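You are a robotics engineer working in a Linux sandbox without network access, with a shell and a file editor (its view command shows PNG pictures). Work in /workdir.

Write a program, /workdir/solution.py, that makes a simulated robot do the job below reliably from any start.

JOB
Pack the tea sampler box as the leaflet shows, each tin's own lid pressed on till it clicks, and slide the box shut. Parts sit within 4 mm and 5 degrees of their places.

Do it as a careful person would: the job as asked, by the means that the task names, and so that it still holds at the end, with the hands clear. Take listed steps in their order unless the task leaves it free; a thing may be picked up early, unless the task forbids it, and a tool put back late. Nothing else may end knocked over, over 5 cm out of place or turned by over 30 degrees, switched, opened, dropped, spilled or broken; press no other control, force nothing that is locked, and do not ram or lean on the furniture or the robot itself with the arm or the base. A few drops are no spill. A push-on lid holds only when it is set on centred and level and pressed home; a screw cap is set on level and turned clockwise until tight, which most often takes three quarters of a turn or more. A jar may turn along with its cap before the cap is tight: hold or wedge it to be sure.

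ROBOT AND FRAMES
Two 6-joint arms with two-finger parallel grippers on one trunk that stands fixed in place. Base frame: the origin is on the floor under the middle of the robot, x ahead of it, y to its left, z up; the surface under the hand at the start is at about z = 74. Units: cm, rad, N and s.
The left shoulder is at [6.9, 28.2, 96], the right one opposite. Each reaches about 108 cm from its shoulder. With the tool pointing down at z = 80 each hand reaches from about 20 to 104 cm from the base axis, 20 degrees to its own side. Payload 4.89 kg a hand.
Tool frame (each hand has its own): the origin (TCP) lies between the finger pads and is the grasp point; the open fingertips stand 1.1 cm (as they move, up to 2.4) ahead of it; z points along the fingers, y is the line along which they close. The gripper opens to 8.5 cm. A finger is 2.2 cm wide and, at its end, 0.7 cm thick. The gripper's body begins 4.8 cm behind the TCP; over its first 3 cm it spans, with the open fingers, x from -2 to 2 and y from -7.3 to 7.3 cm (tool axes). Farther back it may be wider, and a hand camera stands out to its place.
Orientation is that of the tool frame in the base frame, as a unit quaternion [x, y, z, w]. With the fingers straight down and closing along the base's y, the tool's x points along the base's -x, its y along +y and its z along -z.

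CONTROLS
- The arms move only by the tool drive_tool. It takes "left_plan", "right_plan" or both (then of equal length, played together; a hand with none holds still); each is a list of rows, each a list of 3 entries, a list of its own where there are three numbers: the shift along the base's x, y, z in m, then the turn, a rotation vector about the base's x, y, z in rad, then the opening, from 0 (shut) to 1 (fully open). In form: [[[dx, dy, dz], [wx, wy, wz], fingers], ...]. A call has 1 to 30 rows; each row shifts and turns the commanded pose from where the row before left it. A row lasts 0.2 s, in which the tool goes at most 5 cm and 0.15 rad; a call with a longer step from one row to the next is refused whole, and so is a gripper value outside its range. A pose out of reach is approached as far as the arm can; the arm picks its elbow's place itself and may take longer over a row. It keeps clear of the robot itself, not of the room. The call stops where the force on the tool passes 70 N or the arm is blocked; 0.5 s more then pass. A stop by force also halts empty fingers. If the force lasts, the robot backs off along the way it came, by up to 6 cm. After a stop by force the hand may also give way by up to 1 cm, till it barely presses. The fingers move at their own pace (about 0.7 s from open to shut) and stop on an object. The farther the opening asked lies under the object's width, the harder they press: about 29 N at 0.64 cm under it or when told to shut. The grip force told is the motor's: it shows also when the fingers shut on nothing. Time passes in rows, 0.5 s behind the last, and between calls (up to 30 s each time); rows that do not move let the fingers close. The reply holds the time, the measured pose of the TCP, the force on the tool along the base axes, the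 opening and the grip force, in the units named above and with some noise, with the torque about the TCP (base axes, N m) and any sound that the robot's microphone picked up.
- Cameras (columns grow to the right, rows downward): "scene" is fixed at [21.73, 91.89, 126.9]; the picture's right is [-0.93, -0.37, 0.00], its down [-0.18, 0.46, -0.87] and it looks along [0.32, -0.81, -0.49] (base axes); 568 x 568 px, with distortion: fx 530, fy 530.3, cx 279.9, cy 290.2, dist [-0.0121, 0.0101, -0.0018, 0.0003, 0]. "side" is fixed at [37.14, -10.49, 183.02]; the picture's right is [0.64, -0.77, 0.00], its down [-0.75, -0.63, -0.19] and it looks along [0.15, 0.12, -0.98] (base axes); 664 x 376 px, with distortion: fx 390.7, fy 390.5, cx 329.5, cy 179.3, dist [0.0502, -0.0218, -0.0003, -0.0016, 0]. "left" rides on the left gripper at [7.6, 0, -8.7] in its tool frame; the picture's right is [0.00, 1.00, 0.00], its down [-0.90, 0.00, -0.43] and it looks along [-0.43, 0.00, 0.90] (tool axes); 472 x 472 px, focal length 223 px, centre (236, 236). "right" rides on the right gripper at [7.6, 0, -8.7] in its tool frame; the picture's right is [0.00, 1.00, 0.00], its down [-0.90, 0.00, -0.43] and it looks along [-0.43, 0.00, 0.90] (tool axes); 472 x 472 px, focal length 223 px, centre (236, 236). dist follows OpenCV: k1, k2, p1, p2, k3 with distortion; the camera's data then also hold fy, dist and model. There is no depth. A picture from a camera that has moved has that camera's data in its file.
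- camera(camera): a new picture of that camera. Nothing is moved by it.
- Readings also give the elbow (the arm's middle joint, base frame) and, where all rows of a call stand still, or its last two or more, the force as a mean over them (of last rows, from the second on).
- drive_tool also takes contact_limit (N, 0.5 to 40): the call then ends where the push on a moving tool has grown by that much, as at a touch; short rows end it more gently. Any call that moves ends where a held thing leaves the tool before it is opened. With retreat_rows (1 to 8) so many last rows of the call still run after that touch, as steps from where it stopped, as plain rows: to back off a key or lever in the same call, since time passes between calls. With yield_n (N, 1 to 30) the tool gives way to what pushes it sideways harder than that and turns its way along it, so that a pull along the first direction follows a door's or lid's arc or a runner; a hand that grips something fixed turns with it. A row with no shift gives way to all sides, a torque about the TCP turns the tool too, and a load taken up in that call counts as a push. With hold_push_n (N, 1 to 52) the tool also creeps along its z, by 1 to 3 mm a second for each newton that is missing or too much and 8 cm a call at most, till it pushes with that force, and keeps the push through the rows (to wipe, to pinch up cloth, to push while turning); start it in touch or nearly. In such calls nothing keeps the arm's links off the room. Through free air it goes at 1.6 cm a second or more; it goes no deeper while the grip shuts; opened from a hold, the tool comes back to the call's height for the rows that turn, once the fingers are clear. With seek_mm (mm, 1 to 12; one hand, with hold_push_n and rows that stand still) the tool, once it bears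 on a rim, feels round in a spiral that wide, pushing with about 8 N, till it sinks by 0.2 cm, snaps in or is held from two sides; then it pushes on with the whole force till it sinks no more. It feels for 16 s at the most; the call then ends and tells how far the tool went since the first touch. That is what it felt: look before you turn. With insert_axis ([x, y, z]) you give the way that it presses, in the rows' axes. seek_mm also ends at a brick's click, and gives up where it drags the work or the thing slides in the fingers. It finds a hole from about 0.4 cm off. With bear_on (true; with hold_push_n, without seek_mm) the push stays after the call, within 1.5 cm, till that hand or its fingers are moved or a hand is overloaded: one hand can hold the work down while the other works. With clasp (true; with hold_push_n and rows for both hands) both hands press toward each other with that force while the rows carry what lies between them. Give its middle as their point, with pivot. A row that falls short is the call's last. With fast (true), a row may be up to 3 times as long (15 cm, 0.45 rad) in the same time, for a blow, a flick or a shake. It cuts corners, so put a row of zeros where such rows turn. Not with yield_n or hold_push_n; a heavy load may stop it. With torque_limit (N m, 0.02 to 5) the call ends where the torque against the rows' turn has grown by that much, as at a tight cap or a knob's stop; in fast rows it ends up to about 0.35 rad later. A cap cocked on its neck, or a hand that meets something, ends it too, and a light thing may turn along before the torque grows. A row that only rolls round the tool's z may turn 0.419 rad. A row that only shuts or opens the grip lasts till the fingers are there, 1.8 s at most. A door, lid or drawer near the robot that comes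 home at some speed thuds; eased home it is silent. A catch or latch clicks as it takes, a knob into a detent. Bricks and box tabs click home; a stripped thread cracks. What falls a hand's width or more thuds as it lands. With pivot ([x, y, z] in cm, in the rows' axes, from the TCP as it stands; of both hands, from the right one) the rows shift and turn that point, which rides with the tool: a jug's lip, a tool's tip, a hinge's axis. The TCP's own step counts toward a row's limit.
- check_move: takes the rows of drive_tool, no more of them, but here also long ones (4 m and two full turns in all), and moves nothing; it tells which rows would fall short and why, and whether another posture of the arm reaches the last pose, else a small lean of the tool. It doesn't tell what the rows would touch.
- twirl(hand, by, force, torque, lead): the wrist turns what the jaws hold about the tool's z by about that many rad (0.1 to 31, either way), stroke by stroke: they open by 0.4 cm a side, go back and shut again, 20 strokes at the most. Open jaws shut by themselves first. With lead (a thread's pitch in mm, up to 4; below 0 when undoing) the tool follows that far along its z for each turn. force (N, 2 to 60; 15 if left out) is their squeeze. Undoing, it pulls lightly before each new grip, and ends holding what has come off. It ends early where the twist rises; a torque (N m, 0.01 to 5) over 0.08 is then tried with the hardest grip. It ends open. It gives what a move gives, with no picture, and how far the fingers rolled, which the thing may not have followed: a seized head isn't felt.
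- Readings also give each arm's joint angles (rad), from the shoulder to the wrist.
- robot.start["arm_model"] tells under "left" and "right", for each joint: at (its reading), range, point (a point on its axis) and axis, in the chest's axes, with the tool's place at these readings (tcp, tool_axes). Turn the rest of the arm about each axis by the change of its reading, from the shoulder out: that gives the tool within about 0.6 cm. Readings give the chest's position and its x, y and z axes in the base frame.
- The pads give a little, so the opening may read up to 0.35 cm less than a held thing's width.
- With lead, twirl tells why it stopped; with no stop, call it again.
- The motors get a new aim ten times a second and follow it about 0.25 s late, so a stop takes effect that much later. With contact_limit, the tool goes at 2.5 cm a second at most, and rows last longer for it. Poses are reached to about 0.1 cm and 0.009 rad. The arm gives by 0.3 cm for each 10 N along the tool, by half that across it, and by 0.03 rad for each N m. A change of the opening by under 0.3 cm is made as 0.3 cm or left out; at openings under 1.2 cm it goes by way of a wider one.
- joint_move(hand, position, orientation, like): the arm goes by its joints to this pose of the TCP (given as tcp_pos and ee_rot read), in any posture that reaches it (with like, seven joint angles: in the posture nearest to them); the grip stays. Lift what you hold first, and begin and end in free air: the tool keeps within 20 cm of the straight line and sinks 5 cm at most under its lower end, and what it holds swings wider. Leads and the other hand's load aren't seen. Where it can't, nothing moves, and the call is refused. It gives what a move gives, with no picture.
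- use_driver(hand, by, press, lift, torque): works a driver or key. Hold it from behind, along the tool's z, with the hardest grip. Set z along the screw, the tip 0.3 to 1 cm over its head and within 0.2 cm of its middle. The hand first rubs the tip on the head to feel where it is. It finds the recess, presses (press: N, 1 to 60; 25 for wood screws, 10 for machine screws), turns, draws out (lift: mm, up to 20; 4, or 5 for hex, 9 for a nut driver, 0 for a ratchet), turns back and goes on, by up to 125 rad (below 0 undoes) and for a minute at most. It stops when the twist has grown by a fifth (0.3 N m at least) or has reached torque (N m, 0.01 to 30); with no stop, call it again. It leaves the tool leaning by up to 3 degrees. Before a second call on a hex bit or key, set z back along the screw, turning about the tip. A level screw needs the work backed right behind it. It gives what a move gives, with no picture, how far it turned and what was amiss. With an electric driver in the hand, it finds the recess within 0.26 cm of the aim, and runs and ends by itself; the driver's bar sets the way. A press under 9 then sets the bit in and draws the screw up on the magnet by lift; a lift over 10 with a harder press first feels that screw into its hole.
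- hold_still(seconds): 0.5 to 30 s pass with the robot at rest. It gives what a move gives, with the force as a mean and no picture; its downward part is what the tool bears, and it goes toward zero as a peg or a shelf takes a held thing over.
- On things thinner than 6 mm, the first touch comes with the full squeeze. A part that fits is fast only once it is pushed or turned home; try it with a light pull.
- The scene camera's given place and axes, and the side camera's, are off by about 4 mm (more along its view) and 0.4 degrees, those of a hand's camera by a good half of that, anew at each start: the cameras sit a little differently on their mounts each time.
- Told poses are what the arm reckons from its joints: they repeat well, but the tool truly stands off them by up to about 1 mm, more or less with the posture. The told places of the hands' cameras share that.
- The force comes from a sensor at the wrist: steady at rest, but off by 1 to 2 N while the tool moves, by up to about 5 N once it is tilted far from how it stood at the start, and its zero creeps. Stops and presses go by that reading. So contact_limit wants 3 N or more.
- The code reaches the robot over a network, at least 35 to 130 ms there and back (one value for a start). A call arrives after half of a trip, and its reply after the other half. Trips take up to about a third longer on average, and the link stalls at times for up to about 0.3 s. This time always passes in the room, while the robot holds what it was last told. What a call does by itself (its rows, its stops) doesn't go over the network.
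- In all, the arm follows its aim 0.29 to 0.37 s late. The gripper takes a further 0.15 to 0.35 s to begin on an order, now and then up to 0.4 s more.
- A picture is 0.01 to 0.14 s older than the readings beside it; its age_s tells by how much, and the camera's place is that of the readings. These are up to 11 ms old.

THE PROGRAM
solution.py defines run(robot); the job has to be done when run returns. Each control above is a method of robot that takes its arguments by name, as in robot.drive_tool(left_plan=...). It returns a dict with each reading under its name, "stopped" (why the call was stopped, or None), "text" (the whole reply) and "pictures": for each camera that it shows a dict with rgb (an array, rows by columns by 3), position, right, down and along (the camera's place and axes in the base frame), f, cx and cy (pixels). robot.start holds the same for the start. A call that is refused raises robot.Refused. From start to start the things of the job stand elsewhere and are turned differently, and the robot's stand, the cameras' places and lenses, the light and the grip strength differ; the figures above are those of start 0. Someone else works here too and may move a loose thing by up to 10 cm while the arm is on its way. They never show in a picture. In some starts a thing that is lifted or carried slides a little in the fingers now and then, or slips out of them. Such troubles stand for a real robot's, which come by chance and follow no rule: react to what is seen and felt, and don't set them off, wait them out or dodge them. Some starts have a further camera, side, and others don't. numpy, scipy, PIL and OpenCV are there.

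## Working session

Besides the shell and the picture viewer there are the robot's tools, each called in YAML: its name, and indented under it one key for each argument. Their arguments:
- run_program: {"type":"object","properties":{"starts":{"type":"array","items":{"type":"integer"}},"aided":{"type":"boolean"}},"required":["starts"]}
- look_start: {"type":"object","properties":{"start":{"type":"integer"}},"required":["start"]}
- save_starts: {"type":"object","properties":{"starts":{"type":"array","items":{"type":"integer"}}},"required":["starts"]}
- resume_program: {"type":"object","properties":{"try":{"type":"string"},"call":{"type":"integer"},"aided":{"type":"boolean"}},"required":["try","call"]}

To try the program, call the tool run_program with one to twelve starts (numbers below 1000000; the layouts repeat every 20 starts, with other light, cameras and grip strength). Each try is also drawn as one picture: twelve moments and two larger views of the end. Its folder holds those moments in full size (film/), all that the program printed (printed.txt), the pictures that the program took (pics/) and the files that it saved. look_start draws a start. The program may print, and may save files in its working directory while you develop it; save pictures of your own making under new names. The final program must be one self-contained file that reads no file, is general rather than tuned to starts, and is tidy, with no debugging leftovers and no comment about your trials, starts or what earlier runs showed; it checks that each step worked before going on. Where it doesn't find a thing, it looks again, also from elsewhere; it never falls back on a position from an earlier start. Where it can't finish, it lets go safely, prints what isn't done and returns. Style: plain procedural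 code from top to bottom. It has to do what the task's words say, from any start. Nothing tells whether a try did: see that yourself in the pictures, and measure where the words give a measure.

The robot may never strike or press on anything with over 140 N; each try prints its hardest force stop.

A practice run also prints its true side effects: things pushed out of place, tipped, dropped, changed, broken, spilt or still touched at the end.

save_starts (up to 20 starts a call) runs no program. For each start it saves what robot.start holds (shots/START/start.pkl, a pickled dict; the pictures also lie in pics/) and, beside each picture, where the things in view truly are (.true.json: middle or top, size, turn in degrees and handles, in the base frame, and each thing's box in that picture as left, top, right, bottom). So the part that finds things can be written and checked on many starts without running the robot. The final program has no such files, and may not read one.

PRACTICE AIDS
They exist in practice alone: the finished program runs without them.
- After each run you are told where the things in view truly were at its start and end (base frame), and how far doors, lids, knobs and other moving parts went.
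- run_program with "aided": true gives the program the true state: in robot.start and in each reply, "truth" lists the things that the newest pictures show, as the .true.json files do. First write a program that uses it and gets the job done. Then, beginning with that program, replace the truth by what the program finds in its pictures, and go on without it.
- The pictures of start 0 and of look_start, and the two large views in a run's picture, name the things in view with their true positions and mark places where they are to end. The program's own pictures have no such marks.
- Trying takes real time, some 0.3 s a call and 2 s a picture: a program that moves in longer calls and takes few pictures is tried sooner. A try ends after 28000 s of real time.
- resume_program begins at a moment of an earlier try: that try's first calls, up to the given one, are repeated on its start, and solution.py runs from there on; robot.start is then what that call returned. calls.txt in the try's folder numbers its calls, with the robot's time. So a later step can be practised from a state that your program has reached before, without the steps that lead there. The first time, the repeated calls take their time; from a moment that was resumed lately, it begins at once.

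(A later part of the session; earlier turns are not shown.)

run_program:
  starts: [217,218,219,220,221,222,223,224,225,226,227,228]
  aided: true

```text
start 217: the program ran to its end; ended at 984 s after 597 calls; force stops 0; side effects: none; picture: runs/063_start217/film.png
truly, at the start (base frame, cm): sampler box middle [61.4, 5.9, 77.1], turned -89.0 degrees; long divider middle [47.8, -31.9, 76.4], turned -95.0 degrees; short divider middle [35.9, -30.7, 76.4], turned -95.0 degrees; short divider middle [39.9, -31.1, 76.4], turned -95.0 degrees; short divider middle [43.8, -31.4, 76.4], turned -95.0 degrees; rooibos tin middle [45.8, 42.7, 75.9], turned 165.0 degrees; mint tin middle [36.9, 30.7, 75.9], turned 37.0 degrees; hibiscus tin middle [66.7, 45.8, 75.9], turned 147.0 degrees; blue pea tin middle [54.5, 32.7, 75.9], turned -110.0 degrees; fennel tin middle [55.4, 24.8, 75.9], turned 175.0 degrees; cacao tin middle [47.3, 24.8, 75.9], turned 54.0 degrees; caddy scoop middle [48.9, -18.7, 74.9], turned -74.0 degrees; sliding lid middle [39.4, 3.5, 74.9], turned -23.0 degrees; rooibos lid middle [57.3, 44.0, 74.6], turned 107.0 degrees; mint lid middle [37.0, 21.9, 74.6], turned 109.0 degrees; hibiscus lid middle [30.0, 50.7, 74.6], turned 79.0 degrees
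truly, at the end (base frame, cm): sampler box middle [61.4, 6.5, 77.1], turned -89.0 degrees; long divider middle [61.4, 8.2, 76.4], turned -89.0 degrees; short divider middle [61.6, 0.3, 76.4], turned -179.0 degrees; short divider middle [61.4, 6.1, 76.4], turned -179.0 degrees; short divider middle [61.4, 11.9, 76.4], turned 1.0 degrees; rooibos tin middle [64.4, 14.9, 76.5], turned -145.0 degrees; mint tin middle [64.3, 9.1, 76.5], turned 39.0 degrees; hibiscus tin middle [64.6, 3.2, 76.5], turned 153.0 degrees; blue pea tin middle [58.5, 14.7, 76.5], turned 117.0 degrees; fennel tin middle [58.5, 8.9, 76.5], turned 173.0 degrees; cacao tin middle [58.7, 3.0, 76.5], turned 54.0 degrees; caddy scoop middle [61.4, -2.7, 75.5], turned -90.0 degrees; sliding lid middle [61.4, 6.4, 80.1], turned -89.0 degrees; rooibos lid middle [64.4, 14.9, 78.2], turned 151.0 degrees; mint lid middle [64.3, 9.1, 78.2], turned 109.0 degrees; hibiscus lid middle [64.6, 3.2, 78.2], turned 79.0 degrees
Trying again: the first short divider slipped out of the fingers.
The box is packed and shut.
calls 597 clock 983.9
off: rootin 0.29 roolid 0.29

start 218: the program ran to its end; ended at 1179 s after 685 calls; force stops 0; side effects: none; picture: runs/063_start218/film.png
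truly, at the start (base frame, cm): sampler box middle [57.3, -5.9, 77.1], turned 91.0 degrees; long divider middle [49.4, -35.5, 76.4], turned -90.0 degrees; short divider middle [37.4, -35.4, 76.4], turned -90.0 degrees; short divider middle [41.4, -35.4, 76.4], turned -90.0 degrees; short divider middle [45.4, -35.4, 76.4], turned -90.0 degrees; rooibos tin middle [49.5, 19.6, 75.9], turned -74.0 degrees; mint tin middle [83.7, 20.5, 75.9], turned 1.0 degrees; hibiscus tin middle [52.9, 38.5, 75.9], turned -84.0 degrees; blue pea tin middle [69.6, 4.5, 75.9], turned 114.0 degrees; fennel tin middle [37.4, 16.6, 75.9], turned -173.0 degrees; cacao tin middle [61.3, 18.0, 75.9], turned 163.0 degrees; caddy scoop middle [63.7, -26.3, 74.9], turned 81.0 degrees; sliding lid middle [39.5, -13.9, 74.9], turned 83.0 degrees; rooibos lid middle [54.5, 10.6, 74.6], turned -103.0 degrees; mint lid middle [35.5, 3.0, 74.6], turned -169.0 degrees; hibiscus lid middle [60.2, 28.5, 74.6], turned -106.0 degrees
truly, at the end (base frame, cm): sampler box middle [57.2, -6.3, 77.1], turned 91.0 degrees; long divider middle [57.2, -7.9, 76.4], turned 91.0 degrees; short divider middle [57.0, 0.0, 76.4], turned 1.0 degrees; short divider middle [57.1, -5.8, 76.4], turned 1.0 degrees; short divider middle [57.2, -11.6, 76.4], turned 1.0 degrees; rooibos tin middle [54.4, -14.6, 76.5], turned -32.0 degrees; mint tin middle [54.4, -8.8, 76.5], turned -9.0 degrees; hibiscus tin middle [54.3, -3.0, 76.5], turned -27.0 degrees; blue pea tin middle [60.3, -14.5, 76.5], turned 74.0 degrees; fennel tin middle [60.1, -8.7, 76.5], turned -138.0 degrees; cacao tin middle [60.1, -2.8, 76.5], turned 164.0 degrees; caddy scoop middle [57.0, 3.1, 75.5], turned 91.0 degrees; sliding lid middle [57.2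, -6.1, 80.1], turned 91.0 degrees; rooibos lid middle [54.4, -14.6, 78.2], turned 31.0 degrees; mint lid middle [54.4, -8.8, 78.2], turned -78.0 degrees; hibiscus lid middle [54.3, -3.0, 78.2], turned -105.0 degrees
Trying again: the fingers missed the mint tin.
Trying again: the fennel tin slipped out of the fingers.
Trying again: the hibiscus tin slipped out of the fingers.
The box is packed and shut.
calls 685 clock 1179.1
off:

start 219: the program ran to its end; ended at 831 s after 539 calls; force stops 0; side effects: none; picture: runs/063_start219/film.png
truly, at the start (base frame, cm): sampler box middle [67.3, 0.5, 77.1], turned -83.0 degrees; long divider middle [59.5, -27.4, 76.4], turned -115.0 degrees; short divider middle [48.7, -22.1, 76.4], turned -115.0 degrees; short divider middle [52.3, -23.9, 76.4], turned -115.0 degrees; short divider middle [55.9, -25.6, 76.4], turned -115.0 degrees; rooibos tin middle [67.0, 27.3, 75.9], turned 12.0 degrees; mint tin middle [57.6, 28.5, 75.9], turned 58.0 degrees; hibiscus tin middle [54.0, 50.9, 75.9], turned -13.0 degrees; blue pea tin middle [69.1, 34.3, 75.9], turned -100.0 degrees; fennel tin middle [85.0, 21.1, 75.9], turned 57.0 degrees; cacao tin middle [48.4, 18.9, 75.9], turned -12.0 degrees; caddy scoop middle [70.8, -29.4, 74.9], turned -144.0 degrees; sliding lid middle [46.1, 0.1, 74.9], turned -97.0 degrees; rooibos lid middle [40.9, 45.2, 74.6], turned -68.0 degrees; mint lid middle [57.6, 40.2, 74.6], turned 113.0 degrees; hibiscus lid middle [45.5, 26.5, 74.6], turned 58.0 degrees
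truly, at the end (base frame, cm): sampler box middle [67.2, 1.0, 77.1], turned -83.0 degrees; long divider middle [66.9, 2.7, 76.4], turned -83.0 degrees; short divider middle [68.0, -5.3, 76.4], turned -173.0 degrees; short divider middle [67.2, 0.4, 76.4], turned -173.0 degrees; short divider middle [66.5, 6.2, 76.4], turned -173.0 degrees; rooibos tin middle [69.0, 9.6, 76.5], turned 60.0 degrees; mint tin middle [69.8, 3.6, 76.5], turned 68.0 degrees; hibiscus tin middle [70.5, -2.1, 76.5], turned -3.0 degrees; blue pea tin middle [63.2, 8.7, 76.5], turned -134.0 degrees; fennel tin middle [64.0, 2.9, 76.5], turned 65.0 degrees; cacao tin middle [64.8, -2.8, 76.5], turned -2.0 degrees; caddy scoop middle [68.4, -8.2, 75.5], turned -84.0 degrees; sliding lid middle [67.3, 0.8, 80.1], turned -83.0 degrees; rooibos lid middle [69.0, 9.6, 78.2], turned -18.0 degrees; mint lid middle [69.8, 3.6, 78.2], turned 120.0 degrees; hibiscus lid middle [70.5, -2.1, 78.2], turned 64.0 degrees
The box is packed and shut.
calls 539 clock 831.0
off:

start 220: the program ran to its end; ended at 842 s after 530 calls; force stops 0; side effects: none; picture: runs/063_start220/film.png
truly, at the start (base frame, cm): sampler box middle [62.8, 6.7, 77.1], turned -89.0 degrees; long divider middle [57.3, -24.5, 76.4], turned -92.0 degrees; short divider middle [45.3, -23.9, 76.4], turned -92.0 degrees; short divider middle [49.3, -24.1, 76.4], turned -92.0 degrees; short divider middle [53.3, -24.2, 76.4], turned -92.0 degrees; rooibos tin middle [66.4, 31.2, 75.9], turned -167.0 degrees; mint tin middle [58.8, 24.6, 75.9], turned 95.0 degrees; hibiscus tin middle [76.0, 7.2, 75.9], turned 117.0 degrees; blue pea tin middle [73.5, 23.3, 75.9], turned -38.0 degrees; fennel tin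 middle [58.8, 33.3, 75.9], turned -58.0 degrees; cacao tin middle [81.4, 33.3, 75.9], turned -127.0 degrees; caddy scoop middle [69.8, -12.2, 74.9], turned 135.0 degrees; sliding lid middle [44.1, 8.8, 74.9], turned -90.0 degrees; rooibos lid middle [76.7, 43.8, 74.6], turned 2.0 degrees; mint lid middle [41.2, 31.0, 74.6], turned 12.0 degrees; hibiscus lid middle [46.0, 50.3, 74.6], turned 15.0 degrees
truly, at the end (base frame, cm): sampler box middle [62.7, 7.1, 77.1], turned -90.0 degrees; long divider middle [62.7, 8.8, 76.4], turned -90.0 degrees; short divider middle [62.7, 0.8, 76.4], turned -180.0 degrees; short divider middle [62.7, 6.6, 76.4], turned -180.0 degrees; short divider middle [62.6, 12.3, 76.4], turned -180.0 degrees; rooibos tin middle [65.5, 15.2, 76.5], turned -125.0 degrees; mint tin middle [65.7, 9.5, 76.5], turned 98.0 degrees; hibiscus tin middle [65.7, 3.7, 76.5], turned 118.0 degrees; blue pea tin middle [59.8, 15.4, 76.5], turned -80.0 degrees; fennel tin middle [59.8, 9.5, 76.5], turned -60.0 degrees; cacao tin middle [59.9, 3.6, 76.5], turned -126.0 degrees; caddy scoop middle [62.8, -2.3, 75.5], turned -88.0 degrees; sliding lid middle [62.8, 6.9, 80.1], turned -90.0 degrees; rooibos lid middle [65.5, 15.2, 78.2], turned 45.0 degrees; mint lid middle [65.7, 9.5, 78.2], turned 12.0 degrees; hibiscus lid middle [65.7, 3.7, 78.2], turned 16.0 degrees
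The box is packed and shut.
calls 530 clock 842.0
off:

start 221: the program ran to its end; ended at 1135 s after 704 calls; force stops 0; side effects: none; picture: runs/063_start221/film.png
truly, at the start (base frame, cm): sampler box middle [73.3, -10.3, 77.1], turned -14.0 degrees; long divider middle [66.0, -30.5, 76.4], turned -75.0 degrees; short divider middle [54.4, -33.6, 76.4], turned -75.0 degrees; short divider middle [58.3, -32.6, 76.4], turned -75.0 degrees; short divider middle [62.1, -31.5, 76.4], turned -75.0 degrees; rooibos tin middle [78.6, 4.5, 75.9], turned -28.0 degrees; mint tin middle [71.1, 37.4, 75.9], turned 148.0 degrees; hibiscus tin middle [68.6, 5.2, 75.9], turned 153.0 degrees; blue pea tin middle [93.8, 21.8, 75.9], turned 131.0 degrees; fennel tin middle [61.7, 26.0, 75.9], turned -144.0 degrees; cacao tin middle [83.5, 16.8, 75.9], turned -36.0 degrees; caddy scoop middle [81.0, -29.1, 74.9], turned -94.0 degrees; sliding lid middle [50.3, -7.9, 74.9], turned -85.0 degrees; rooibos lid middle [49.9, 24.6, 74.6], turned 159.0 degrees; mint lid middle [75.9, 23.4, 74.6], turned -90.0 degrees; hibiscus lid middle [46.1, 15.1, 74.6], turned -159.0 degrees
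truly, at the end (base frame, cm): sampler box middle [73.4, -10.2, 77.1], turned -74.0 degrees; long divider middle [72.9, -8.6, 76.4], turned -74.0 degrees; short divider middle [75.2, -16.3, 76.4], turned 17.0 degrees; short divider middle [73.5, -10.7, 76.4], turned 17.0 degrees; short divider middle [71.9, -5.1, 76.4], turned 16.0 degrees; rooibos tin middle [74.0, -1.6, 76.5], turned -149.0 degrees; mint tin middle [75.6, -7.2, 76.5], turned 167.0 degrees; hibiscus tin middle [77.2, -12.7, 76.5], turned 80.0 degrees; blue pea tin middle [68.5, -3.3, 76.5], turned -34.0 degrees; fennel tin middle [70.1, -8.8, 76.5], turned -138.0 degrees; cacao tin middle [71.8, -14.6, 76.5], turned -19.0 degrees; caddy scoop middle [76.1, -19.1, 75.5], turned -73.0 degrees; sliding lid middle [73.5, -10.4, 80.1], turned -74.0 degrees; rooibos lid middle [74.0, -1.6, 78.2], turned -144.0 degrees; mint lid middle [75.6, -7.2, 78.2], turned -74.0 degrees; hibiscus lid middle [77.2, -12.7, 78.2], turned 118.0 degrees
Trying again: the fennel tin slipped out of the fingers.
Trying again: the hibiscus cap slipped out of the fingers.
Trying again: the cacao cap slipped out of the fingers.
The box is packed and shut.
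calls 704 clock 1134.7
off: cactin 0.42

start 222: the program ran to its end; ended at 894 s after 572 calls; force stops 0; side effects: none; picture: runs/063_start222/film.png
truly, at the start (base frame, cm): sampler box middle [62.1, -3.1, 77.1], turned -91.0 degrees; long divider middle [52.8, -33.6, 76.4], turned -100.0 degrees; short divider middle [41.0, -31.5, 76.4], turned -100.0 degrees; short divider middle [45.0, -32.2, 76.4], turned -100.0 degrees; short divider middle [48.9, -32.8, 76.4], turned -100.0 degrees; rooibos tin middle [63.0, 20.2, 75.9], turned -47.0 degrees; mint tin middle [73.7, 24.8, 75.9], turned 90.0 degrees; hibiscus tin middle [74.4, 5.0, 75.9], turned 38.0 degrees; blue pea tin middle [62.1, 30.3, 75.9], turned -59.0 degrees; fennel tin middle [82.1, 25.1, 75.9], turned -3.0 degrees; cacao tin middle [46.1, 16.8, 75.9], turned 70.0 degrees; caddy scoop middle [63.9, -22.2, 74.9], turned 115.0 degrees; sliding lid middle [46.1, -7.4, 74.9], turned -83.0 degrees; rooibos lid middle [49.3, 28.5, 74.6], turned -80.0 degrees; mint lid middle [38.2, 16.7, 74.6], turned -111.0 degrees; hibiscus lid middle [38.7, 24.7, 74.6], turned 123.0 degrees
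truly, at the end (base frame, cm): sampler box middle [62.1, -2.6, 77.1], turned -91.0 degrees; long divider middle [62.1, -0.8, 76.4], turned -92.0 degrees; short divider middle [61.9, -8.8, 76.4], turned 179.0 degrees; short divider middle [62.0, -3.0, 76.4], turned 178.0 degrees; short divider middle [62.3, 2.8, 76.4], turned 178.0 degrees; rooibos tin middle [65.1, 5.7, 76.5], turned -5.0 degrees; mint tin middle [65.0, 0.0, 76.5], turned 88.0 degrees; hibiscus tin middle [64.9, -6.1, 76.5], turned 38.0 degrees; blue pea tin middle [59.4, 5.7, 76.5], turned -106.0 degrees; fennel tin middle [59.2, 0.1, 76.5], turned -6.0 degrees; cacao tin middle [59.2, -5.9, 76.5], turned 67.0 degrees; caddy scoop middle [61.9, -11.8, 75.5], turned -93.0 degrees; sliding lid middle [62.2, -2.7, 80.1], turned -91.0 degrees; rooibos lid middle [65.1, 5.7, 78.2], turned -38.0 degrees; mint lid middle [65.0, 0.0, 78.2], turned -113.0 degrees; hibiscus lid middle [64.9, -6.1, 78.2], turned 122.0 degrees
Trying again: the scoop slipped out of the fingers.
The box is packed and shut.
calls 572 clock 894.1
off: mintin 0.25 fentin 0.25 minlid 0.25

start 223: the program ran to its end; ended at 1136 s after 705 calls; force stops 0; side effects: none; picture: runs/063_start223/film.png
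truly, at the start (base frame, cm): sampler box middle [55.8, -9.6, 77.1], turned -88.0 degrees; long divider middle [50.2, -41.7, 76.4], turned -106.0 degrees; short divider middle [38.7, -38.3, 76.4], turned -106.0 degrees; short divider middle [42.6, -39.4, 76.4], turned -106.0 degrees; short divider middle [46.4, -40.5, 76.4], turned -106.0 degrees; rooibos tin middle [41.5, 40.3, 75.9], turned 97.0 degrees; mint tin middle [54.5, 27.0, 75.9], turned -78.0 degrees; hibiscus tin middle [61.7, 13.5, 75.9], turned -80.0 degrees; blue pea tin middle [57.1, 41.1, 75.9], turned -57.0 degrees; fennel tin middle [68.3, -4.9, 75.9], turned -20.0 degrees; cacao tin middle [69.9, 6.9, 75.9], turned -33.0 degrees; caddy scoop middle [67.9, -39.4, 74.9], turned 31.0 degrees; sliding lid middle [38.4, -8.3, 74.9], turned -87.0 degrees; rooibos lid middle [46.0, 29.5, 74.6], turned -136.0 degrees; mint lid middle [36.1, 11.1, 74.6], turned 160.0 degrees; hibiscus lid middle [53.6, 7.5, 74.6], turned 33.0 degrees
truly, at the end (base frame, cm): sampler box middle [55.8, -8.9, 77.1], turned -89.0 degrees; long divider middle [55.7, -7.2, 76.4], turned -89.0 degrees; short divider middle [55.9, -15.2, 76.4], turned 2.0 degrees; short divider middle [55.8, -9.4, 76.4], turned 1.0 degrees; short divider middle [55.7, -3.6, 76.4], turned 1.0 degrees; rooibos tin middle [58.6, -0.7, 76.5], turned 143.0 degrees; mint tin middle [58.8, -6.2, 76.5], turned -80.0 degrees; hibiscus tin middle [58.6, -12.2, 76.5], turned -79.0 degrees; blue pea tin middle [52.8, -0.7, 76.5], turned -71.0 degrees; fennel tin middle [52.8, -6.4, 76.5], turned -20.0 degrees; cacao tin middle [53.0, -12.4, 76.5], turned -31.0 degrees; caddy scoop middle [56.1, -18.1, 75.5], turned -89.0 degrees; sliding lid middle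 [55.9, -9.1, 80.1], turned -89.0 degrees; rooibos lid middle [58.6, -0.7, 78.2], turned -90.0 degrees; mint lid middle [58.8, -6.2, 78.2], turned 160.0 degrees; hibiscus lid middle [58.6, -12.2, 78.2], turned 128.0 degrees
Trying again: the blue pea tin is not where it was.
Trying again: the cacao cap slipped out of the fingers.
Trying again: the sliding lid slipped out of the fingers.
The box is packed and shut.
calls 705 clock 1135.9
off: mintin 0.29 minlid 0.29

start 224: the program ran to its end; ended at 813 s after 509 calls; force stops 0; side effects: none; picture: runs/063_start224/film.png
truly, at the start (base frame, cm): sampler box middle [63.6, -4.2, 77.1], turned 84.0 degrees; long divider middle [52.4, -38.8, 76.4], turned -117.0 degrees; short divider middle [41.8, -33.2, 76.4], turned -117.0 degrees; short divider middle [45.3, -35.1, 76.4], turned -117.0 degrees; short divider middle [48.9, -36.9, 76.4], turned -117.0 degrees; rooibos tin middle [63.3, 28.2, 75.9], turned 61.0 degrees; mint tin middle [67.2, 12.7, 75.9], turned 20.0 degrees; hibiscus tin middle [75.9, -10.7, 75.9], turned 0.0 degrees; blue pea tin middle [51.5, 8.0, 75.9], turned -118.0 degrees; fennel tin middle [80.3, 32.8, 75.9], turned 105.0 degrees; cacao tin middle [55.6, 36.3, 75.9], turned 132.0 degrees; caddy scoop middle [66.8, -25.1, 74.9], turned -166.0 degrees; sliding lid middle [44.5, -11.5, 74.9], turned -102.0 degrees; rooibos lid middle [50.4, 25.7, 74.6], turned -92.0 degrees; mint lid middle [43.7, 12.2, 74.6], turned -97.0 degrees; hibiscus lid middle [40.7, 19.5, 74.6], turned 4.0 degrees
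truly, at the end (base frame, cm): sampler box middle [63.5, -4.5, 77.1], turned 84.0 degrees; long divider middle [63.4, -6.2, 76.4], turned 84.0 degrees; short divider middle [64.2, 1.8, 76.4], turned 174.0 degrees; short divider middle [63.6, -4.0, 76.4], turned 174.0 degrees; short divider middle [62.9, -9.7, 76.4], turned 174.0 degrees; rooibos tin middle [59.8, -12.5, 76.5], turned 99.0 degrees; mint tin middle [60.6, -6.8, 76.5], turned 13.0 degrees; hibiscus tin middle [61.1, -0.9, 76.5], turned -6.0 degrees; blue pea tin middle [65.6, -13.0, 76.5], turned -166.0 degrees; fennel tin middle [66.2, -7.3, 76.5], turned 98.0 degrees; cacao tin middle [66.9, -1.5, 76.5], turned 128.0 degrees; caddy scoop middle [64.5, 4.7, 75.5], turned 85.0 degrees; sliding lid middle [63.6, -4.3, 80.1], turned 84.0 degrees; rooibos lid middle [59.8, -12.5, 78.2], turned -55.0 degrees; mint lid middle [60.6, -6.8, 78.2], turned -14.0 degrees; hibiscus lid middle [61.1, -0.9, 78.2], turned -2.0 degrees
The box is packed and shut.
calls 509 clock 813.3
off: mintin 0.32 minlid 0.32

start 225: the program ran to its end; ended at 802 s after 501 calls; force stops 0; side effects: none; picture: runs/063_start225/film.png
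truly, at the start (base frame, cm): sampler box middle [65.7, -8.0, 77.1], turned -89.0 degrees; long divider middle [57.4, -32.4, 76.4], turned -99.0 degrees; short divider middle [45.5, -30.4, 76.4], turned -99.0 degrees; short divider middle [49.5, -31.0, 76.4], turned -99.0 degrees; short divider middle [53.4, -31.7, 76.4], turned -99.0 degrees; rooibos tin middle [62.1, 23.5, 75.9], turned 134.0 degrees; mint tin middle [70.3, 39.2, 75.9], turned 7.0 degrees; hibiscus tin middle [63.7, 10.7, 75.9], turned -4.0 degrees; blue pea tin middle [51.5, 26.1, 75.9], turned -130.0 degrees; fennel tin middle [49.5, 17.3, 75.9], turned 47.0 degrees; cacao tin middle [92.9, 20.5, 75.9], turned -25.0 degrees; caddy scoop middle [78.3, -27.2, 74.9], turned -10.0 degrees; sliding lid middle [49.5, -8.8, 74.9], turned -81.0 degrees; rooibos lid middle [72.0, 26.4, 74.6], turned -153.0 degrees; mint lid middle [49.6, 8.7, 74.6], turned -28.0 degrees; hibiscus lid middle [59.0, 43.9, 74.6], turned 150.0 degrees
truly, at the end (base frame, cm): sampler box middle [65.7, -7.7, 77.1], turned -89.0 degrees; long divider middle [65.6, -6.0, 76.4], turned -89.0 degrees; short divider middle [65.8, -14.0, 76.4], turned -179.0 degrees; short divider middle [65.6, -8.2, 76.4], turned -179.0 degrees; short divider middle [65.6, -2.4, 76.4], turned -179.0 degrees; rooibos tin middle [68.5, 0.6, 76.5], turned 178.0 degrees; mint tin middle [68.6, -5.2, 76.5], turned 9.0 degrees; hibiscus tin middle [68.7, -11.1, 76.5], turned -6.0 degrees; blue pea tin middle [62.7, 0.6, 76.5], turned -175.0 degrees; fennel tin middle [62.9, -5.4, 76.5], turned 46.0 degrees; cacao tin middle [63.0, -11.2, 76.5], turned 22.0 degrees; caddy scoop middle [65.9, -17.0, 75.5], turned -88.0 degrees; sliding lid middle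 [65.7, -7.8, 80.1], turned -89.0 degrees; rooibos lid middle [68.5, 0.6, 78.2], turned -110.0 degrees; mint lid middle [68.6, -5.2, 78.2], turned -26.0 degrees; hibiscus lid middle [68.7, -11.1, 78.2], turned 153.0 degrees
The box is packed and shut.
calls 501 clock 801.5
off:

start 226: the program ran to its end; ended at 1103 s after 701 calls; force stops 0; side effects: none; picture: runs/063_start226/film.png
truly, at the start (base frame, cm): sampler box middle [77.2, 4.7, 77.1], turned -91.0 degrees; long divider middle [65.8, -26.3, 76.4], turned -89.0 degrees; short divider middle [53.8, -26.4, 76.4], turned -89.0 degrees; short divider middle [57.8, -26.3, 76.4], turned -89.0 degrees; short divider middle [61.8, -26.3, 76.4], turned -89.0 degrees; rooibos tin middle [93.3, 48.7, 75.9], turned -110.0 degrees; mint tin middle [76.4, 32.7, 75.9], turned -173.0 degrees; hibiscus tin middle [49.4, 26.9, 75.9], turned -83.0 degrees; blue pea tin middle [67.7, 54.6, 75.9], turned 50.0 degrees; fennel tin middle [83.7, 38.0, 75.9], turned 20.0 degrees; cacao tin middle [60.8, 27.9, 75.9], turned 170.0 degrees; caddy scoop middle [77.0, -17.8, 74.9], turned -19.0 degrees; sliding lid middle [55.3, 0.7, 74.9], turned 80.0 degrees; rooibos lid middle [51.4, 35.3, 74.6], turned -106.0 degrees; mint lid middle [66.9, 41.9, 74.6], turned -151.0 degrees; hibiscus lid middle [58.5, 49.2, 74.6], turned 99.0 degrees
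truly, at the end (base frame, cm): sampler box middle [77.2, 5.1, 77.1], turned -91.0 degrees; long divider middle [77.2, 6.8, 76.4], turned -91.0 degrees; short divider middle [77.0, -1.2, 76.4], turned 179.0 degrees; short divider middle [77.1, 4.6, 76.4], turned 179.0 degrees; short divider middle [77.2, 10.4, 76.4], turned 179.0 degrees; rooibos tin middle [80.3, 13.2, 76.5], turned -83.0 degrees; mint tin middle [80.2, 7.4, 76.5], turned -172.0 degrees; hibiscus tin middle [80.1, 1.5, 76.5], turned -82.0 degrees; blue pea tin middle [74.4, 13.3, 76.5], turned 3.0 degrees; fennel tin middle [74.4, 7.5, 76.5], turned 20.0 degrees; cacao tin middle [74.3, 1.7, 76.5], turned 170.0 degrees; caddy scoop middle [76.9, -4.1, 75.5], turned -91.0 degrees; sliding lid middle [77.2, 4.9, 80.1], turned -91.0 degrees; rooibos lid middle [80.3, 13.2, 78.2], turned -64.0 degrees; mint lid middle [80.2, 7.4, 78.2], turned -154.0 degrees; hibiscus lid middle [80.1, 1.5, 78.2], turned 100.0 degrees
Trying again: the long divider slipped out of the fingers.
Trying again: the fingers missed the rooibos tin.
Trying again: the scoop slipped out of the fingers.
The box is packed and shut.
calls 701 clock 1102.5
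off:

start 227: the program ran to its end; ended at 1188 s after 841 calls; force stops 0; side effects: none; picture: runs/063_start227/film.png
truly, at the start (base frame, cm): sampler box middle [57.0, 0.1, 77.1], turned -73.0 degrees; long divider middle [43.4, -23.1, 76.4], turned -88.0 degrees; short divider middle [31.4, -23.4, 76.4], turned -88.0 degrees; short divider middle [35.4, -23.3, 76.4], turned -88.0 degrees; short divider middle [39.4, -23.2, 76.4], turned -88.0 degrees; rooibos tin middle [57.2, 23.8, 75.9], turned 67.0 degrees; mint tin middle [70.5, 19.7, 75.9], turned -165.0 degrees; hibiscus tin middle [33.4, 22.8, 75.9], turned 88.0 degrees; blue pea tin middle [49.2, 33.3, 75.9], turned -150.0 degrees; fennel tin middle [45.1, 22.2, 75.9], turned 9.0 degrees; cacao tin middle [64.1, 33.8, 75.9], turned 12.0 degrees; caddy scoop middle [61.0, -20.9, 74.9], turned -123.0 degrees; sliding lid middle [35.7, 5.3, 74.9], turned -104.0 degrees; rooibos lid middle [45.5, 45.9, 74.6], turned -100.0 degrees; mint lid middle [29.6, 37.4, 74.6], turned -15.0 degrees; hibiscus lid middle [33.4, 29.4, 74.6], turned -96.0 degrees
truly, at the end (base frame, cm): sampler box middle [56.8, 0.5, 77.1], turned -82.0 degrees; long divider middle [56.6, 2.1, 76.4], turned -82.0 degrees; short divider middle [57.6, -5.7, 76.4], turned -172.0 degrees; short divider middle [56.8, 0.0, 76.4], turned -172.0 degrees; short divider middle [56.1, 5.7, 76.4], turned -172.0 degrees; rooibos tin middle [58.6, 9.1, 76.5], turned 114.0 degrees; mint tin middle [59.4, 3.2, 76.5], turned -159.0 degrees; hibiscus tin middle [60.2, -2.5, 76.5], turned 95.0 degrees; blue pea tin middle [52.9, 8.2, 76.5], turned 172.0 degrees; fennel tin middle [53.6, 2.6, 76.5], turned 16.0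 degrees; cacao tin middle [54.3, -3.3, 76.5], turned 17.0 degrees; caddy scoop middle [57.9, -8.7, 75.5], turned -82.0 degrees; sliding lid middle [56.8, 0.3, 80.1], turned -83.0 degrees; rooibos lid middle [58.6, 9.1, 78.2], turned -52.0 degrees; mint lid middle [59.4, 3.2, 78.2], turned -9.0 degrees; hibiscus lid middle [60.2, -2.5, 78.2], turned -90.0 degrees
Trying again: the blue pea cap does not go in.
The box is packed and shut.
calls 841 clock 1188.2
off:

start 228: the program ran to its end; ended at 1085 s after 659 calls; force stops 0; side effects: none; picture: runs/063_start228/film.png
truly, at the start (base frame, cm): sampler box middle [61.9, -11.0, 77.1], turned 72.0 degrees; long divider middle [47.9, -32.2, 76.4], turned -95.0 degrees; short divider middle [35.9, -31.1, 76.4], turned -95.0 degrees; short divider middle [39.9, -31.4, 76.4], turned -95.0 degrees; short divider middle [43.9, -31.8, 76.4], turned -95.0 degrees; rooibos tin middle [34.1, 24.5, 75.9], turned -138.0 degrees; mint tin middle [77.3, 26.9, 75.9], turned 78.0 degrees; hibiscus tin middle [67.7, 21.7, 75.9], turned 34.0 degrees; blue pea tin middle [64.6, 8.4, 75.9], turned 160.0 degrees; fennel tin middle [58.2, 16.0, 75.9], turned -87.0 degrees; cacao tin middle [49.0, 38.3, 75.9], turned -65.0 degrees; caddy scoop middle [60.2, -28.0, 74.9], turned 85.0 degrees; sliding lid middle [40.9, -5.3, 74.9], turned -85.0 degrees; rooibos lid middle [69.4, 33.3, 74.6], turned -94.0 degrees; mint lid middle [58.6, 33.0, 74.6], turned -87.0 degrees; hibiscus lid middle [39.1, 40.1, 74.6], turned -133.0 degrees
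truly, at the end (base frame, cm): sampler box middle [61.7, -11.4, 77.1], turned 72.0 degrees; long divider middle [61.2, -13.0, 76.4], turned 72.0 degrees; short divider middle [63.6, -5.4, 76.4], turned -18.0 degrees; short divider middle [61.8, -10.9, 76.4], turned -18.0 degrees; short divider middle [60.0, -16.4, 76.4], turned -18.0 degrees; rooibos tin middle [56.3, -18.5, 76.5], turned -111.0 degrees; mint tin middle [58.3, -12.9, 76.5], turned 63.0 degrees; hibiscus tin middle [60.2, -7.3, 76.5], turned 63.0 degrees; blue pea tin middle [62.0, -20.2, 76.5], turned 117.0 degrees; fennel tin middle [63.8, -14.7, 76.5], turned -100.0 degrees; cacao tin middle [65.5, -9.2, 76.5], turned -81.0 degrees; caddy scoop middle [64.5, -2.6, 75.5], turned 74.0 degrees; sliding lid middle [61.8, -11.2, 80.1], turned 72.0 degrees; rooibos lid middle [56.3, -18.5, 78.2], turned -78.0 degrees; mint lid middle [58.3, -12.9, 78.2], turned -104.0 degrees; hibiscus lid middle [60.2, -7.3, 78.2], turned -150.0 degrees
Trying again: the long divider slipped out of the fingers.
Trying again: the fingers missed the blue pea tin.
Trying again: the hibiscus tin slipped out of the fingers.
The box is packed and shut.
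calls 659 clock 1084.7
off:
```

```bash
cd /workdir; grep -o "#[0-9]* TRUE\|cacao tin ([^)]*)\|short divider6.3 ([^)]*)\|pack \[.*" runs/063_start221/log.txt | grep -B1 "cacao\|6.3\|pack" | grep -v "^--" | tr '\n' ' ' | cut -c1-2500; echo; awk '/pack \[.cacao cap/,/pack \[.scoop/' runs/063_start221/log.txt | cut -c1-190 | tail -32; echo; awk '/pack \[.blue pea cap/,/pack \[.mint cap/' runs/063_start227/log.txt | cut -c1-170 | head -60
```

```text
pack ['long divider'] #88 TRUE pack ['first short divider'] #114 TRUE pack ['second short divider'] #140 TRUE pack ['third short divider'] #165 TRUE short divider6.3 (0.09 0.03 z2.4 t0 y90) pack ['rooibos tin'] #187 TRUE pack ['blue pea tin'] #206 TRUE pack ['mint tin'] #228 TRUE pack ['fennel tin'] #307 TRUE pack ['hibiscus tin'] #328 TRUE pack ['cacao tin'] #350 TRUE cacao tin (0.12 0.05 z2.5 t0) pack ['rooibos cap'] #378 TRUE short divider6.3 (-0.04 -0.03 z2.4 t0 y90) cacao tin (-0.01 -0.02 z2.5 t0) pack ['blue pea cap'] #404 TRUE pack ['mint cap'] #429 TRUE pack ['fennel cap'] #439 TRUE pack ['hibiscus cap'] #548 TRUE pack ['cacao cap'] #642 TRUE cacao tin (0.31 -0.01 z2.5 t0) pack ['scoop'] #652 TRUE cacao tin (0.24 0.11 z2.5 t0) #667 TRUE pack ['sliding lid'] #700 TRUE cacao tin (0.39 0.15 z2.5 t0) 

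  #561 r lim 5.0 box[-28.02   1.73   2.63] F[0.4 1.4 0.7] w6.33  
  #562 r fingers 4.05 -> 4.76 grip 30.4
  #563 r lim None box[ -1.27 -18.01  10.24] F[0.6 0.9 0.6] w4.07 row 18 (right hand): the held thing left the tool 
  #563 TROUBLE in put_in: the cacao cap slipped out of the fingers
#563 t=908 relocate ['cacao cap']
#563 t=908 survey []
  box [ 73.62 -10.53  74.04] -74.1 lost set()
  #613 refind_box FILLED_BOX 0.87 [-0.09 -0.09  0.    0.    0.    1.1 ]
  #613 found 13s 0.59 base[ 57.61 -10.37  74.95] box[ -4.74 -15.17   0.93] tilt 8 yaw 64
  #615 r lim 6.0 box[ -4.6 -14.6   4.8] F[0.1 0.8 0.8] w6.33  
  #618 r lim 5.0 box[ -4.7  -14.85   2.85] F[-0.2  1.1  0.7] w6.33  
  #619 r fingers 4.05 -> 4.81 grip 30.2
  #622 measure_grip CAP 0.85 [ 0.21  0.04 -0.08 -0.19  0.2   0.  ]
  #622 measure_grip CAP 0.60 [ 0.18  0.    0.    0.    0.   -0.  ]
  kind cacao cap {'rooi': 0.97, 'blue': 1.07, 'mint': 0.84, 'fenn': 1.29, 'hibi': 0.82, 'caca': 0.19} 1.0
  #622 refind_box FILLED_BOX 0.83 [ 0.04  0.03  0.    0.    0.   -0.01]
  #624 r lim 4.0 box[ 3.49 -2.99  7.26] F[-0.3  2.   0.7] w4.81  
  #625 r lim 4.0 box[ 3.51 -2.99  7.05] F[-0.7  1.5  0.1] w4.81 row 3 (right hand): TOUCH 
  #627 r lim 4.0 box[ 3.63 -3.02  7.63] F[-0.2  1.3  0.1] w4.81  
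  #628 r lim 4.0 box[ 3.65 -3.    6.87] F[-0.1  1.2  0.3] w4.81 row 4 (right hand): TOUCH 
  #630 r lim 4.0 box[ 3.29 -2.99  7.49] F[-1.   0.8  0.2] w4.81  
  #631 r lim 4.0 box[ 3.3  -3.02  6.89] F[-0.3  1.3  1.5] w4.81 row 3 (right hand): TOUCH 
  #633 r lim 4.0 box[ 3.45 -2.81  7.29] F[-0.4  1.3  0.5] w4.81  
  #634 r lim 4.0 box[ 3.47 -2.85  6.85] F[-0.2  1.2  0.8] w4.81 row 3 (right hand): TOUCH 
  #636 r lim 4.0 box[ 3.52 -3.12  7.46] F[-0.4  1.1  0.6] w4.81  
  #637 r lim 4.0 box[ 3.49 -3.06  6.75] F[1.1 1.4 3.8] w4.76  
  #642 TRUE cacao tin (0.31 -0.01 z2.5 t0)
  #645 refind_box FILLED_BOX 0.99 [ 0.02 -0.02  0.    0.    0.   -0.04]
  #645 look_over CAP 0.75 [ 0.08 -0.34  0.15  0.31  0.48 -0.  ]
  #648 r lim 4.0 box[ 3.75 -2.8   7.38] F[-0.3  1.2  2.2] w0.0 row 9 (right hand): TOUCH 
  #649 r lim 35.0 box[ 3.71 -2.74  7.24] F[-1.8  0.6  4.4] w0.0 row 10 (right hand): TOUCH snap
#650 t=1037 pack ['scoop']

#374 t=528 pack ['blue pea cap']
  pinches 18 0s best 1.15 w4.85
  pinches 6 0s best 0.05 w4.85
#374 t=528 fetch_askew ['blue pea cap']
  #376 l lim 6.0 box[-48.3  -18.65   4.28] F[-1.2 -0.3  1.2] w6.32  
  #379 l lim 5.0 box[-48.3  -19.4    2.38] F[-1.2 -0.3  1.3] w6.32  
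  #380 l fingers 4.05 -> 4.84 grip 23.0
  #381 l lim 10.0 box[-48.26 -18.92   3.74] F[-1.5 -0.6  0.5] w4.84  
  #383 l lim 4.0 box[-24.17  -0.81   2.37] F[-1.7 -0.8  1.6] w4.84 row 5 (left hand): TOUCH 
  #387 TRUE rooibos lid (-0.03 -0.18 z4.2 t0)
  #387 spot CAP 0.96 [-0.   -0.04  0.    0.    0.   -0.  ]
  #388 l lim 6.0 box[-24.1   -0.66   4.44] F[-0.5  0.1  0.2] w6.32  
  #391 l lim 5.0 box[-24.12  -0.68   2.52] F[-0.6  0.7  0.4] w6.32  
  #392 l fingers 4.05 -> 4.84 grip 22.9
  #395 measure_grip CAP 0.95 [ 0.01 -0.02 -0.05  0.02  0.92 -0.  ]
  #395 measure_grip CAP 0.81 [-0.01  0.    0.   -0.   -0.   -0.  ]
  kind blue pea cap {'rooi': 1.85, 'blue': 0.18, 'mint': 0.99, 'fenn': 2.02, 'hibi': 1.56, 'caca': 1.1} 1.0
  #395 refind_box FILLED_BOX 0.93 [ 0.03 -0.    0.    0.    0.    0.  ]
  #401 l lim 4.0 box[-7.48 -2.05  7.22] F[-1.   0.7  0.3] w4.84  
  #402 l lim 4.0 box[-7.48 -2.05  6.96] F[-0.5  0.6  0.8] w4.84 row 3 (left hand): TOUCH 
  #404 l lim 4.0 box[-7.26 -1.99  7.45] F[-0.1  0.6 -0.5] w4.84  
  #405 l lim 4.0 box[-7.28 -2.01  6.96] F[-0.3 -0.1  1.1] w4.84 row 3 (left hand): TOUCH 
  #407 l lim 4.0 box[-7.58 -2.04  7.38] F[-0.6  0.2 -0.5] w4.84  
  #408 l lim 4.0 box[-7.58 -2.03  6.95] F[-0.8  0.1  1.2] w4.84 row 3 (left hand): TOUCH 
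  #410 l lim 4.0 box[-7.5  -1.8   7.49] F[-1.   0.7 -0.9] w4.84  
  #411 l lim 4.0 box[-7.5  -1.85  6.96] F[-0.5  0.7  1.9] w4.84 row 3 (left hand): TOUCH 
  #413 l lim 4.0 box[-7.47 -2.17  7.4 ] F[-0.3  0.6 -0.7] w4.84  
  #414 l lim 4.0 box[-7.45 -2.18  6.96] F[-0.3  0.2  1.1] w4.84 row 3 (left hand): TOUCH 
  #416 l lim 4.0 box[-7.37 -1.91  7.39] F[-0.9  0.7 -0.6] w4.84  
  #417 l lim 4.0 box[-7.39 -1.93  6.95] F[-0.9  0.4  1.2] w4.84 row 3 (left hand): TOUCH 
  #419 l lim 4.0 box[-7.58 -2.16  7.47] F[ 0.   0.1 -0.9] w4.84  
  #420 l lim 4.0 box[-7.57 -2.14  6.94] F[-0.5  0.   1.8] w4.84 row 3 (left hand): TOUCH 
  #422 l lim 4.0 box[-7.58 -1.9   7.46] F[-1.3  0.5 -0.3] w4.84  
  #423 l lim 4.0 box[-7.6  -1.92  6.98] F[-1.1  0.2  1.3] w4.84 row 3 (left hand): TOUCH 
  #425 l lim 4.0 box[-7.35 -2.12  7.38] F[-1.   0.5  0. ] w4.84  
  #426 l lim 4.0 box[-7.35 -2.11  6.96] F[0.2 0.5 1.4] w4.84 row 3 (left hand): TOUCH 
  #430 measure_grip CAP 0.96 [ 0.01 -0.03 -0.06 -0.07  1.08  0.  ]
  #430 measure_grip CAP 0.77 [-0. -0.  0.  0.  0.  0.]
  kind blue pea cap {'rooi': 1.87, 'blue': 0.16, 'mint': 1.0, 'fenn': 2.03, 'hibi': 1.58, 'caca': 1.12} 1.0
  #430 refind_box FILLED_BOX 0.93 [-0.02  0.04  0.    0.    0.   -0.01]
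  #434 l lim 4.0 box[-7.44 -2.06  7.3 ] F[-1.4  0.2  0. ] w4.84  
  #435 l lim 4.0 box[-7.44 -2.08  6.98] F[-1.   0.5  0.9] w4.84 row 3 (left hand): TOUCH 
  #437 l lim 4.0 box[-7.33 -2.05  7.39] F[-1.   0.9 -0.5] w4.84  
  #438 l lim 4.0 box[-7.28 -2.05  6.97] F[-0.8  0.6  1.2] w4.84 row 4 (left hand): TOUCH 
  #440 l lim 4.0 box[-7.6  -2.08  7.41] F[-0.6  0.  -0.4] w4.84  
  #441 l lim 4.0 box[-7.61 -2.09  6.96] F[-0.8  0.2  1.4] w4.84 row 3 (left hand): TOUCH 
  #443 l lim 4.0 box[-7.5  -1.96  7.41] F[-0.8  0.7 -0.5] w4.84  
  #444 l lim 4.0 box[-7.45 -1.93  6.97] F[-0.6  0.6  1.5] w4.84 row 3 (left hand): TOUCH 
  #446 l lim 4.0 box[-7.5  -2.23  7.39] F[-0.1  0.2 -0.4] w4.84  
  #447 l lim 4.0 box[-7.52 -2.23  6.9 ] F[-0.9  0.7  0.6] w4.84 row 3 (left hand): TOUCH 
  #449 l lim 4.0 box[-7.34 -1.98  7.41] F[-1.5  0.3 -0.6] w4.84  
  #450 l lim 4.0 box[-7.34 -1.94  6.97] F[-1.2  0.6  1.3] w4.84 row 3 (left hand): TOUCH 
  #452 l lim 4.0 box[-7.61 -2.16  7.39] F[-0.7  0.2  0.2] w4.84  
  #453 l lim 4.0 box[-7.6  -2.15  6.97] F[-0.8  0.3  1.6] w4.84 row 3 (left hand): TOUCH 
  #455 l lim 4.0 box[-7.63 -1.94  7.38] F[-1.4  0.3 -0.6] w4.84  
  #456 l lim 4.0 box[-7.61 -1.98  6.97] F[-1.   0.4  1.1] w4.84 row 3 (left hand): TOUCH 
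  #458 l lim 4.0 box[-7.36 -2.15  7.39] F[-1.2  0.9 -0.2] w4.84  
  #459 l lim 4.0 box[-7.38 -2.14  6.97] F[-0.6  0.7  1.6] w4.84 row 3 (left hand): TOUCH 
  #463 measure_grip CAP 0.92 [ 0.01 -0.03 -0.04 -0.05  0.12  0.  ]
  #463 measure_grip CAP 0.87 [-0.01 -0.   -0.    0.    0.    0.  ]
```

```bash
cd /workdir; awk '/pack \[.blue pea cap/,/pack \[.mint cap/' runs/063_start227/log.txt | cut -c1-170 | tail -32; grep -o "#[0-9]* TRUE\|blue pea \(tin\|lid\) ([^)]*)" runs/063_start227/log.txt | grep -B1 blue | tr '\n' ' '; echo; awk '/pack \[.rooibos cap/,/pack \[.blue pea cap/' runs/063_start227/log.txt | cut -c1-170 | tail -12; python3 dev/show.py 063_start227 395,387 2.5 136,150,336,350
```

```text
  #607 l lim 4.0 box[-7.32 -1.86  7.52] F[-1.1  0.6  0.5] w4.81  
  #608 l lim 4.0 box[-7.34 -1.9   6.96] F[-0.8  0.2  1.7] w4.81 row 3 (left hand): TOUCH 
  #610 l lim 4.0 box[-7.54 -2.13  7.49] F[-0.2  0.4 -0.1] w4.81  
  #611 l lim 4.0 box[-7.52 -2.08  6.97] F[-0.9  0.4  1.7] w4.81 row 3 (left hand): TOUCH 
  #613 l lim 4.0 box[-7.53 -1.86  7.36] F[-1.1  0.7  0.3] w4.81  
  #614 l lim 4.0 box[-7.53 -1.87  6.96] F[-1.   0.1  1.5] w4.81 row 3 (left hand): TOUCH 
  #616 l lim 4.0 box[-7.26 -2.08  7.51] F[-0.5  0.8  0.1] w4.81  
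  #617 l lim 4.0 box[-7.32 -2.09  6.95] F[-0.9  0.5  1.4] w4.81 row 3 (left hand): TOUCH 
  #621 measure_grip CAP 0.92 [-0.05 -0.01 -0.02 -0.02  4.91  0.  ]
  #621 measure_grip CAP 0.66 [-0.01 -0.    0.    0.    0.   -0.  ]
  kind blue pea cap {'rooi': 1.8, 'blue': 0.22, 'mint': 0.96, 'fenn': 1.97, 'hibi': 1.52, 'caca': 1.05} 1.0
  #621 refind_box FILLED_BOX 0.98 [-0.02 -0.    0.    0.    0.    0.05]
  #626 l lim 4.0 box[-7.41 -2.09  7.35] F[-0.9  1.   0.6] w4.81  
  #627 l lim 4.0 box[-7.43 -2.09  6.96] F[-0.2  0.4  2. ] w4.81 row 3 (left hand): TOUCH 
  #629 l lim 4.0 box[-7.23 -2.06  7.4 ] F[-0.8  0.8 -0.6] w4.81  
  #630 l lim 4.0 box[-7.21 -2.08  6.94] F[-0.5  0.5  1.8] w4.81 row 3 (left hand): TOUCH 
  #632 l lim 4.0 box[-7.55 -2.1   7.39] F[-1.1  0.4 -0.4] w4.81  
  #633 l lim 4.0 box[-7.55 -2.08  6.94] F[-0.6  0.7  1.8] w4.75 row 3 (left hand): TOUCH 
  #635 l lim 4.0 box[-7.41 -1.96  7.49] F[-0.9  0.8 -0.5] w4.75  
  #636 l lim 4.0 box[-7.46 -1.97  6.96] F[-1.2  0.6  1.4] w4.75 row 3 (left hand): TOUCH 
  #638 l lim 4.0 box[-7.42 -2.23  7.47] F[-0.3  1.2  0.1] w4.75  
  #639 l lim 4.0 box[-7.43 -2.18  6.87] F[-0.1  0.4  0.5] w4.75 row 3 (left hand): TOUCH 
  #641 l lim 4.0 box[-7.27 -1.95  7.42] F[-1.5  0.5 -0.7] w4.75  
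  #642 l lim 4.0 box[-7.28 -1.99  6.97] F[-0.2  0.7  0.8] w4.75 row 3 (left hand): TOUCH 
  #644 l lim 4.0 box[-7.54 -2.21  7.38] F[-1.  -0.3 -0.7] w4.75  
  #645 l lim 4.0 box[-7.55 -2.19  6.63] F[-0.7  0.8  0.4] w4.75  
  #650 TRUE blue pea tin (0.08 -0.03 z2.5 t0); rooibos lid (-0.01 0.02 z4.2 t0)
  #653 refind_box FILLED_BOX 0.95 [-0.   -0.03  0.    0.    0.   -0.09]
  #653 look_over CAP 0.70 [ 0.07 -0.01  0.01 -0.38  0.38  0.  ]
  #656 l lim 4.0 box[-8.1  -2.76  7.35] F[-0.9  0.5  1. ] w0.0 row 9 (left hand): TOUCH 
  #657 l lim 35.0 box[-8.06 -2.66  7.22] F[-0.5  0.   4.3] w0.0 row 10 (left hand): TOUCH snap
#658 t=887 pack ['mint cap']
#212 TRUE blue pea tin (0.21 0.15 z2.5 t0) -- #650 TRUE blue pea tin (0.08 -0.03 z2.5 t0) -- #837 TRUE blue pea tin (0.03 0.11 z2.5 t0) 
  #354 l lim 4.0 box[-7.65  2.23  7.27] F[-0.4  0.8 -0.6] w4.75  
  #355 l lim 4.0 box[-7.67  2.23  6.73] F[-1.   0.4 -0.5] w4.75 row 3 (left hand): TOUCH 
  #357 l lim 4.0 box[-7.6   2.47  7.24] F[-1.1  0.9 -0.3] w4.75  
  #358 l lim 4.0 box[-7.58  2.44  6.85] F[-0.8  0.7  0.2] w4.75 row 3 (left hand): TOUCH 
  #360 l lim 4.0 box[-7.78  2.22  7.26] F[-0.4  0.9 -0.4] w4.75  
  #361 l lim 4.0 box[-7.77  2.2   6.53] F[0.1 0.4 0.3] w4.75  
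  #366 TRUE rooibos tin (-0.04 -0.28 z2.5 t0); rooibos lid (-0.14 -0.26 z4.4 t0)
  #369 refind_box FILLED_BOX 0.98 [-0.04 -0.02  0.    0.    0.    0.16]
  #369 look_over CAP 0.79 [ 0.09 -0.13  0.02 -0.25 -0.37 -0.  ]
  #372 l lim 4.0 box[-8.27  2.83  7.34] F[-1.3  0.6  1.1] w0.0 row 9 (left hand): TOUCH 
  #373 l lim 35.0 box[-8.23  2.87  7.19] F[-0.4  0.3  3.1] w0.0 row 10 (left hand): TOUCH snap
#374 t=528 pack ['blue pea cap']
```

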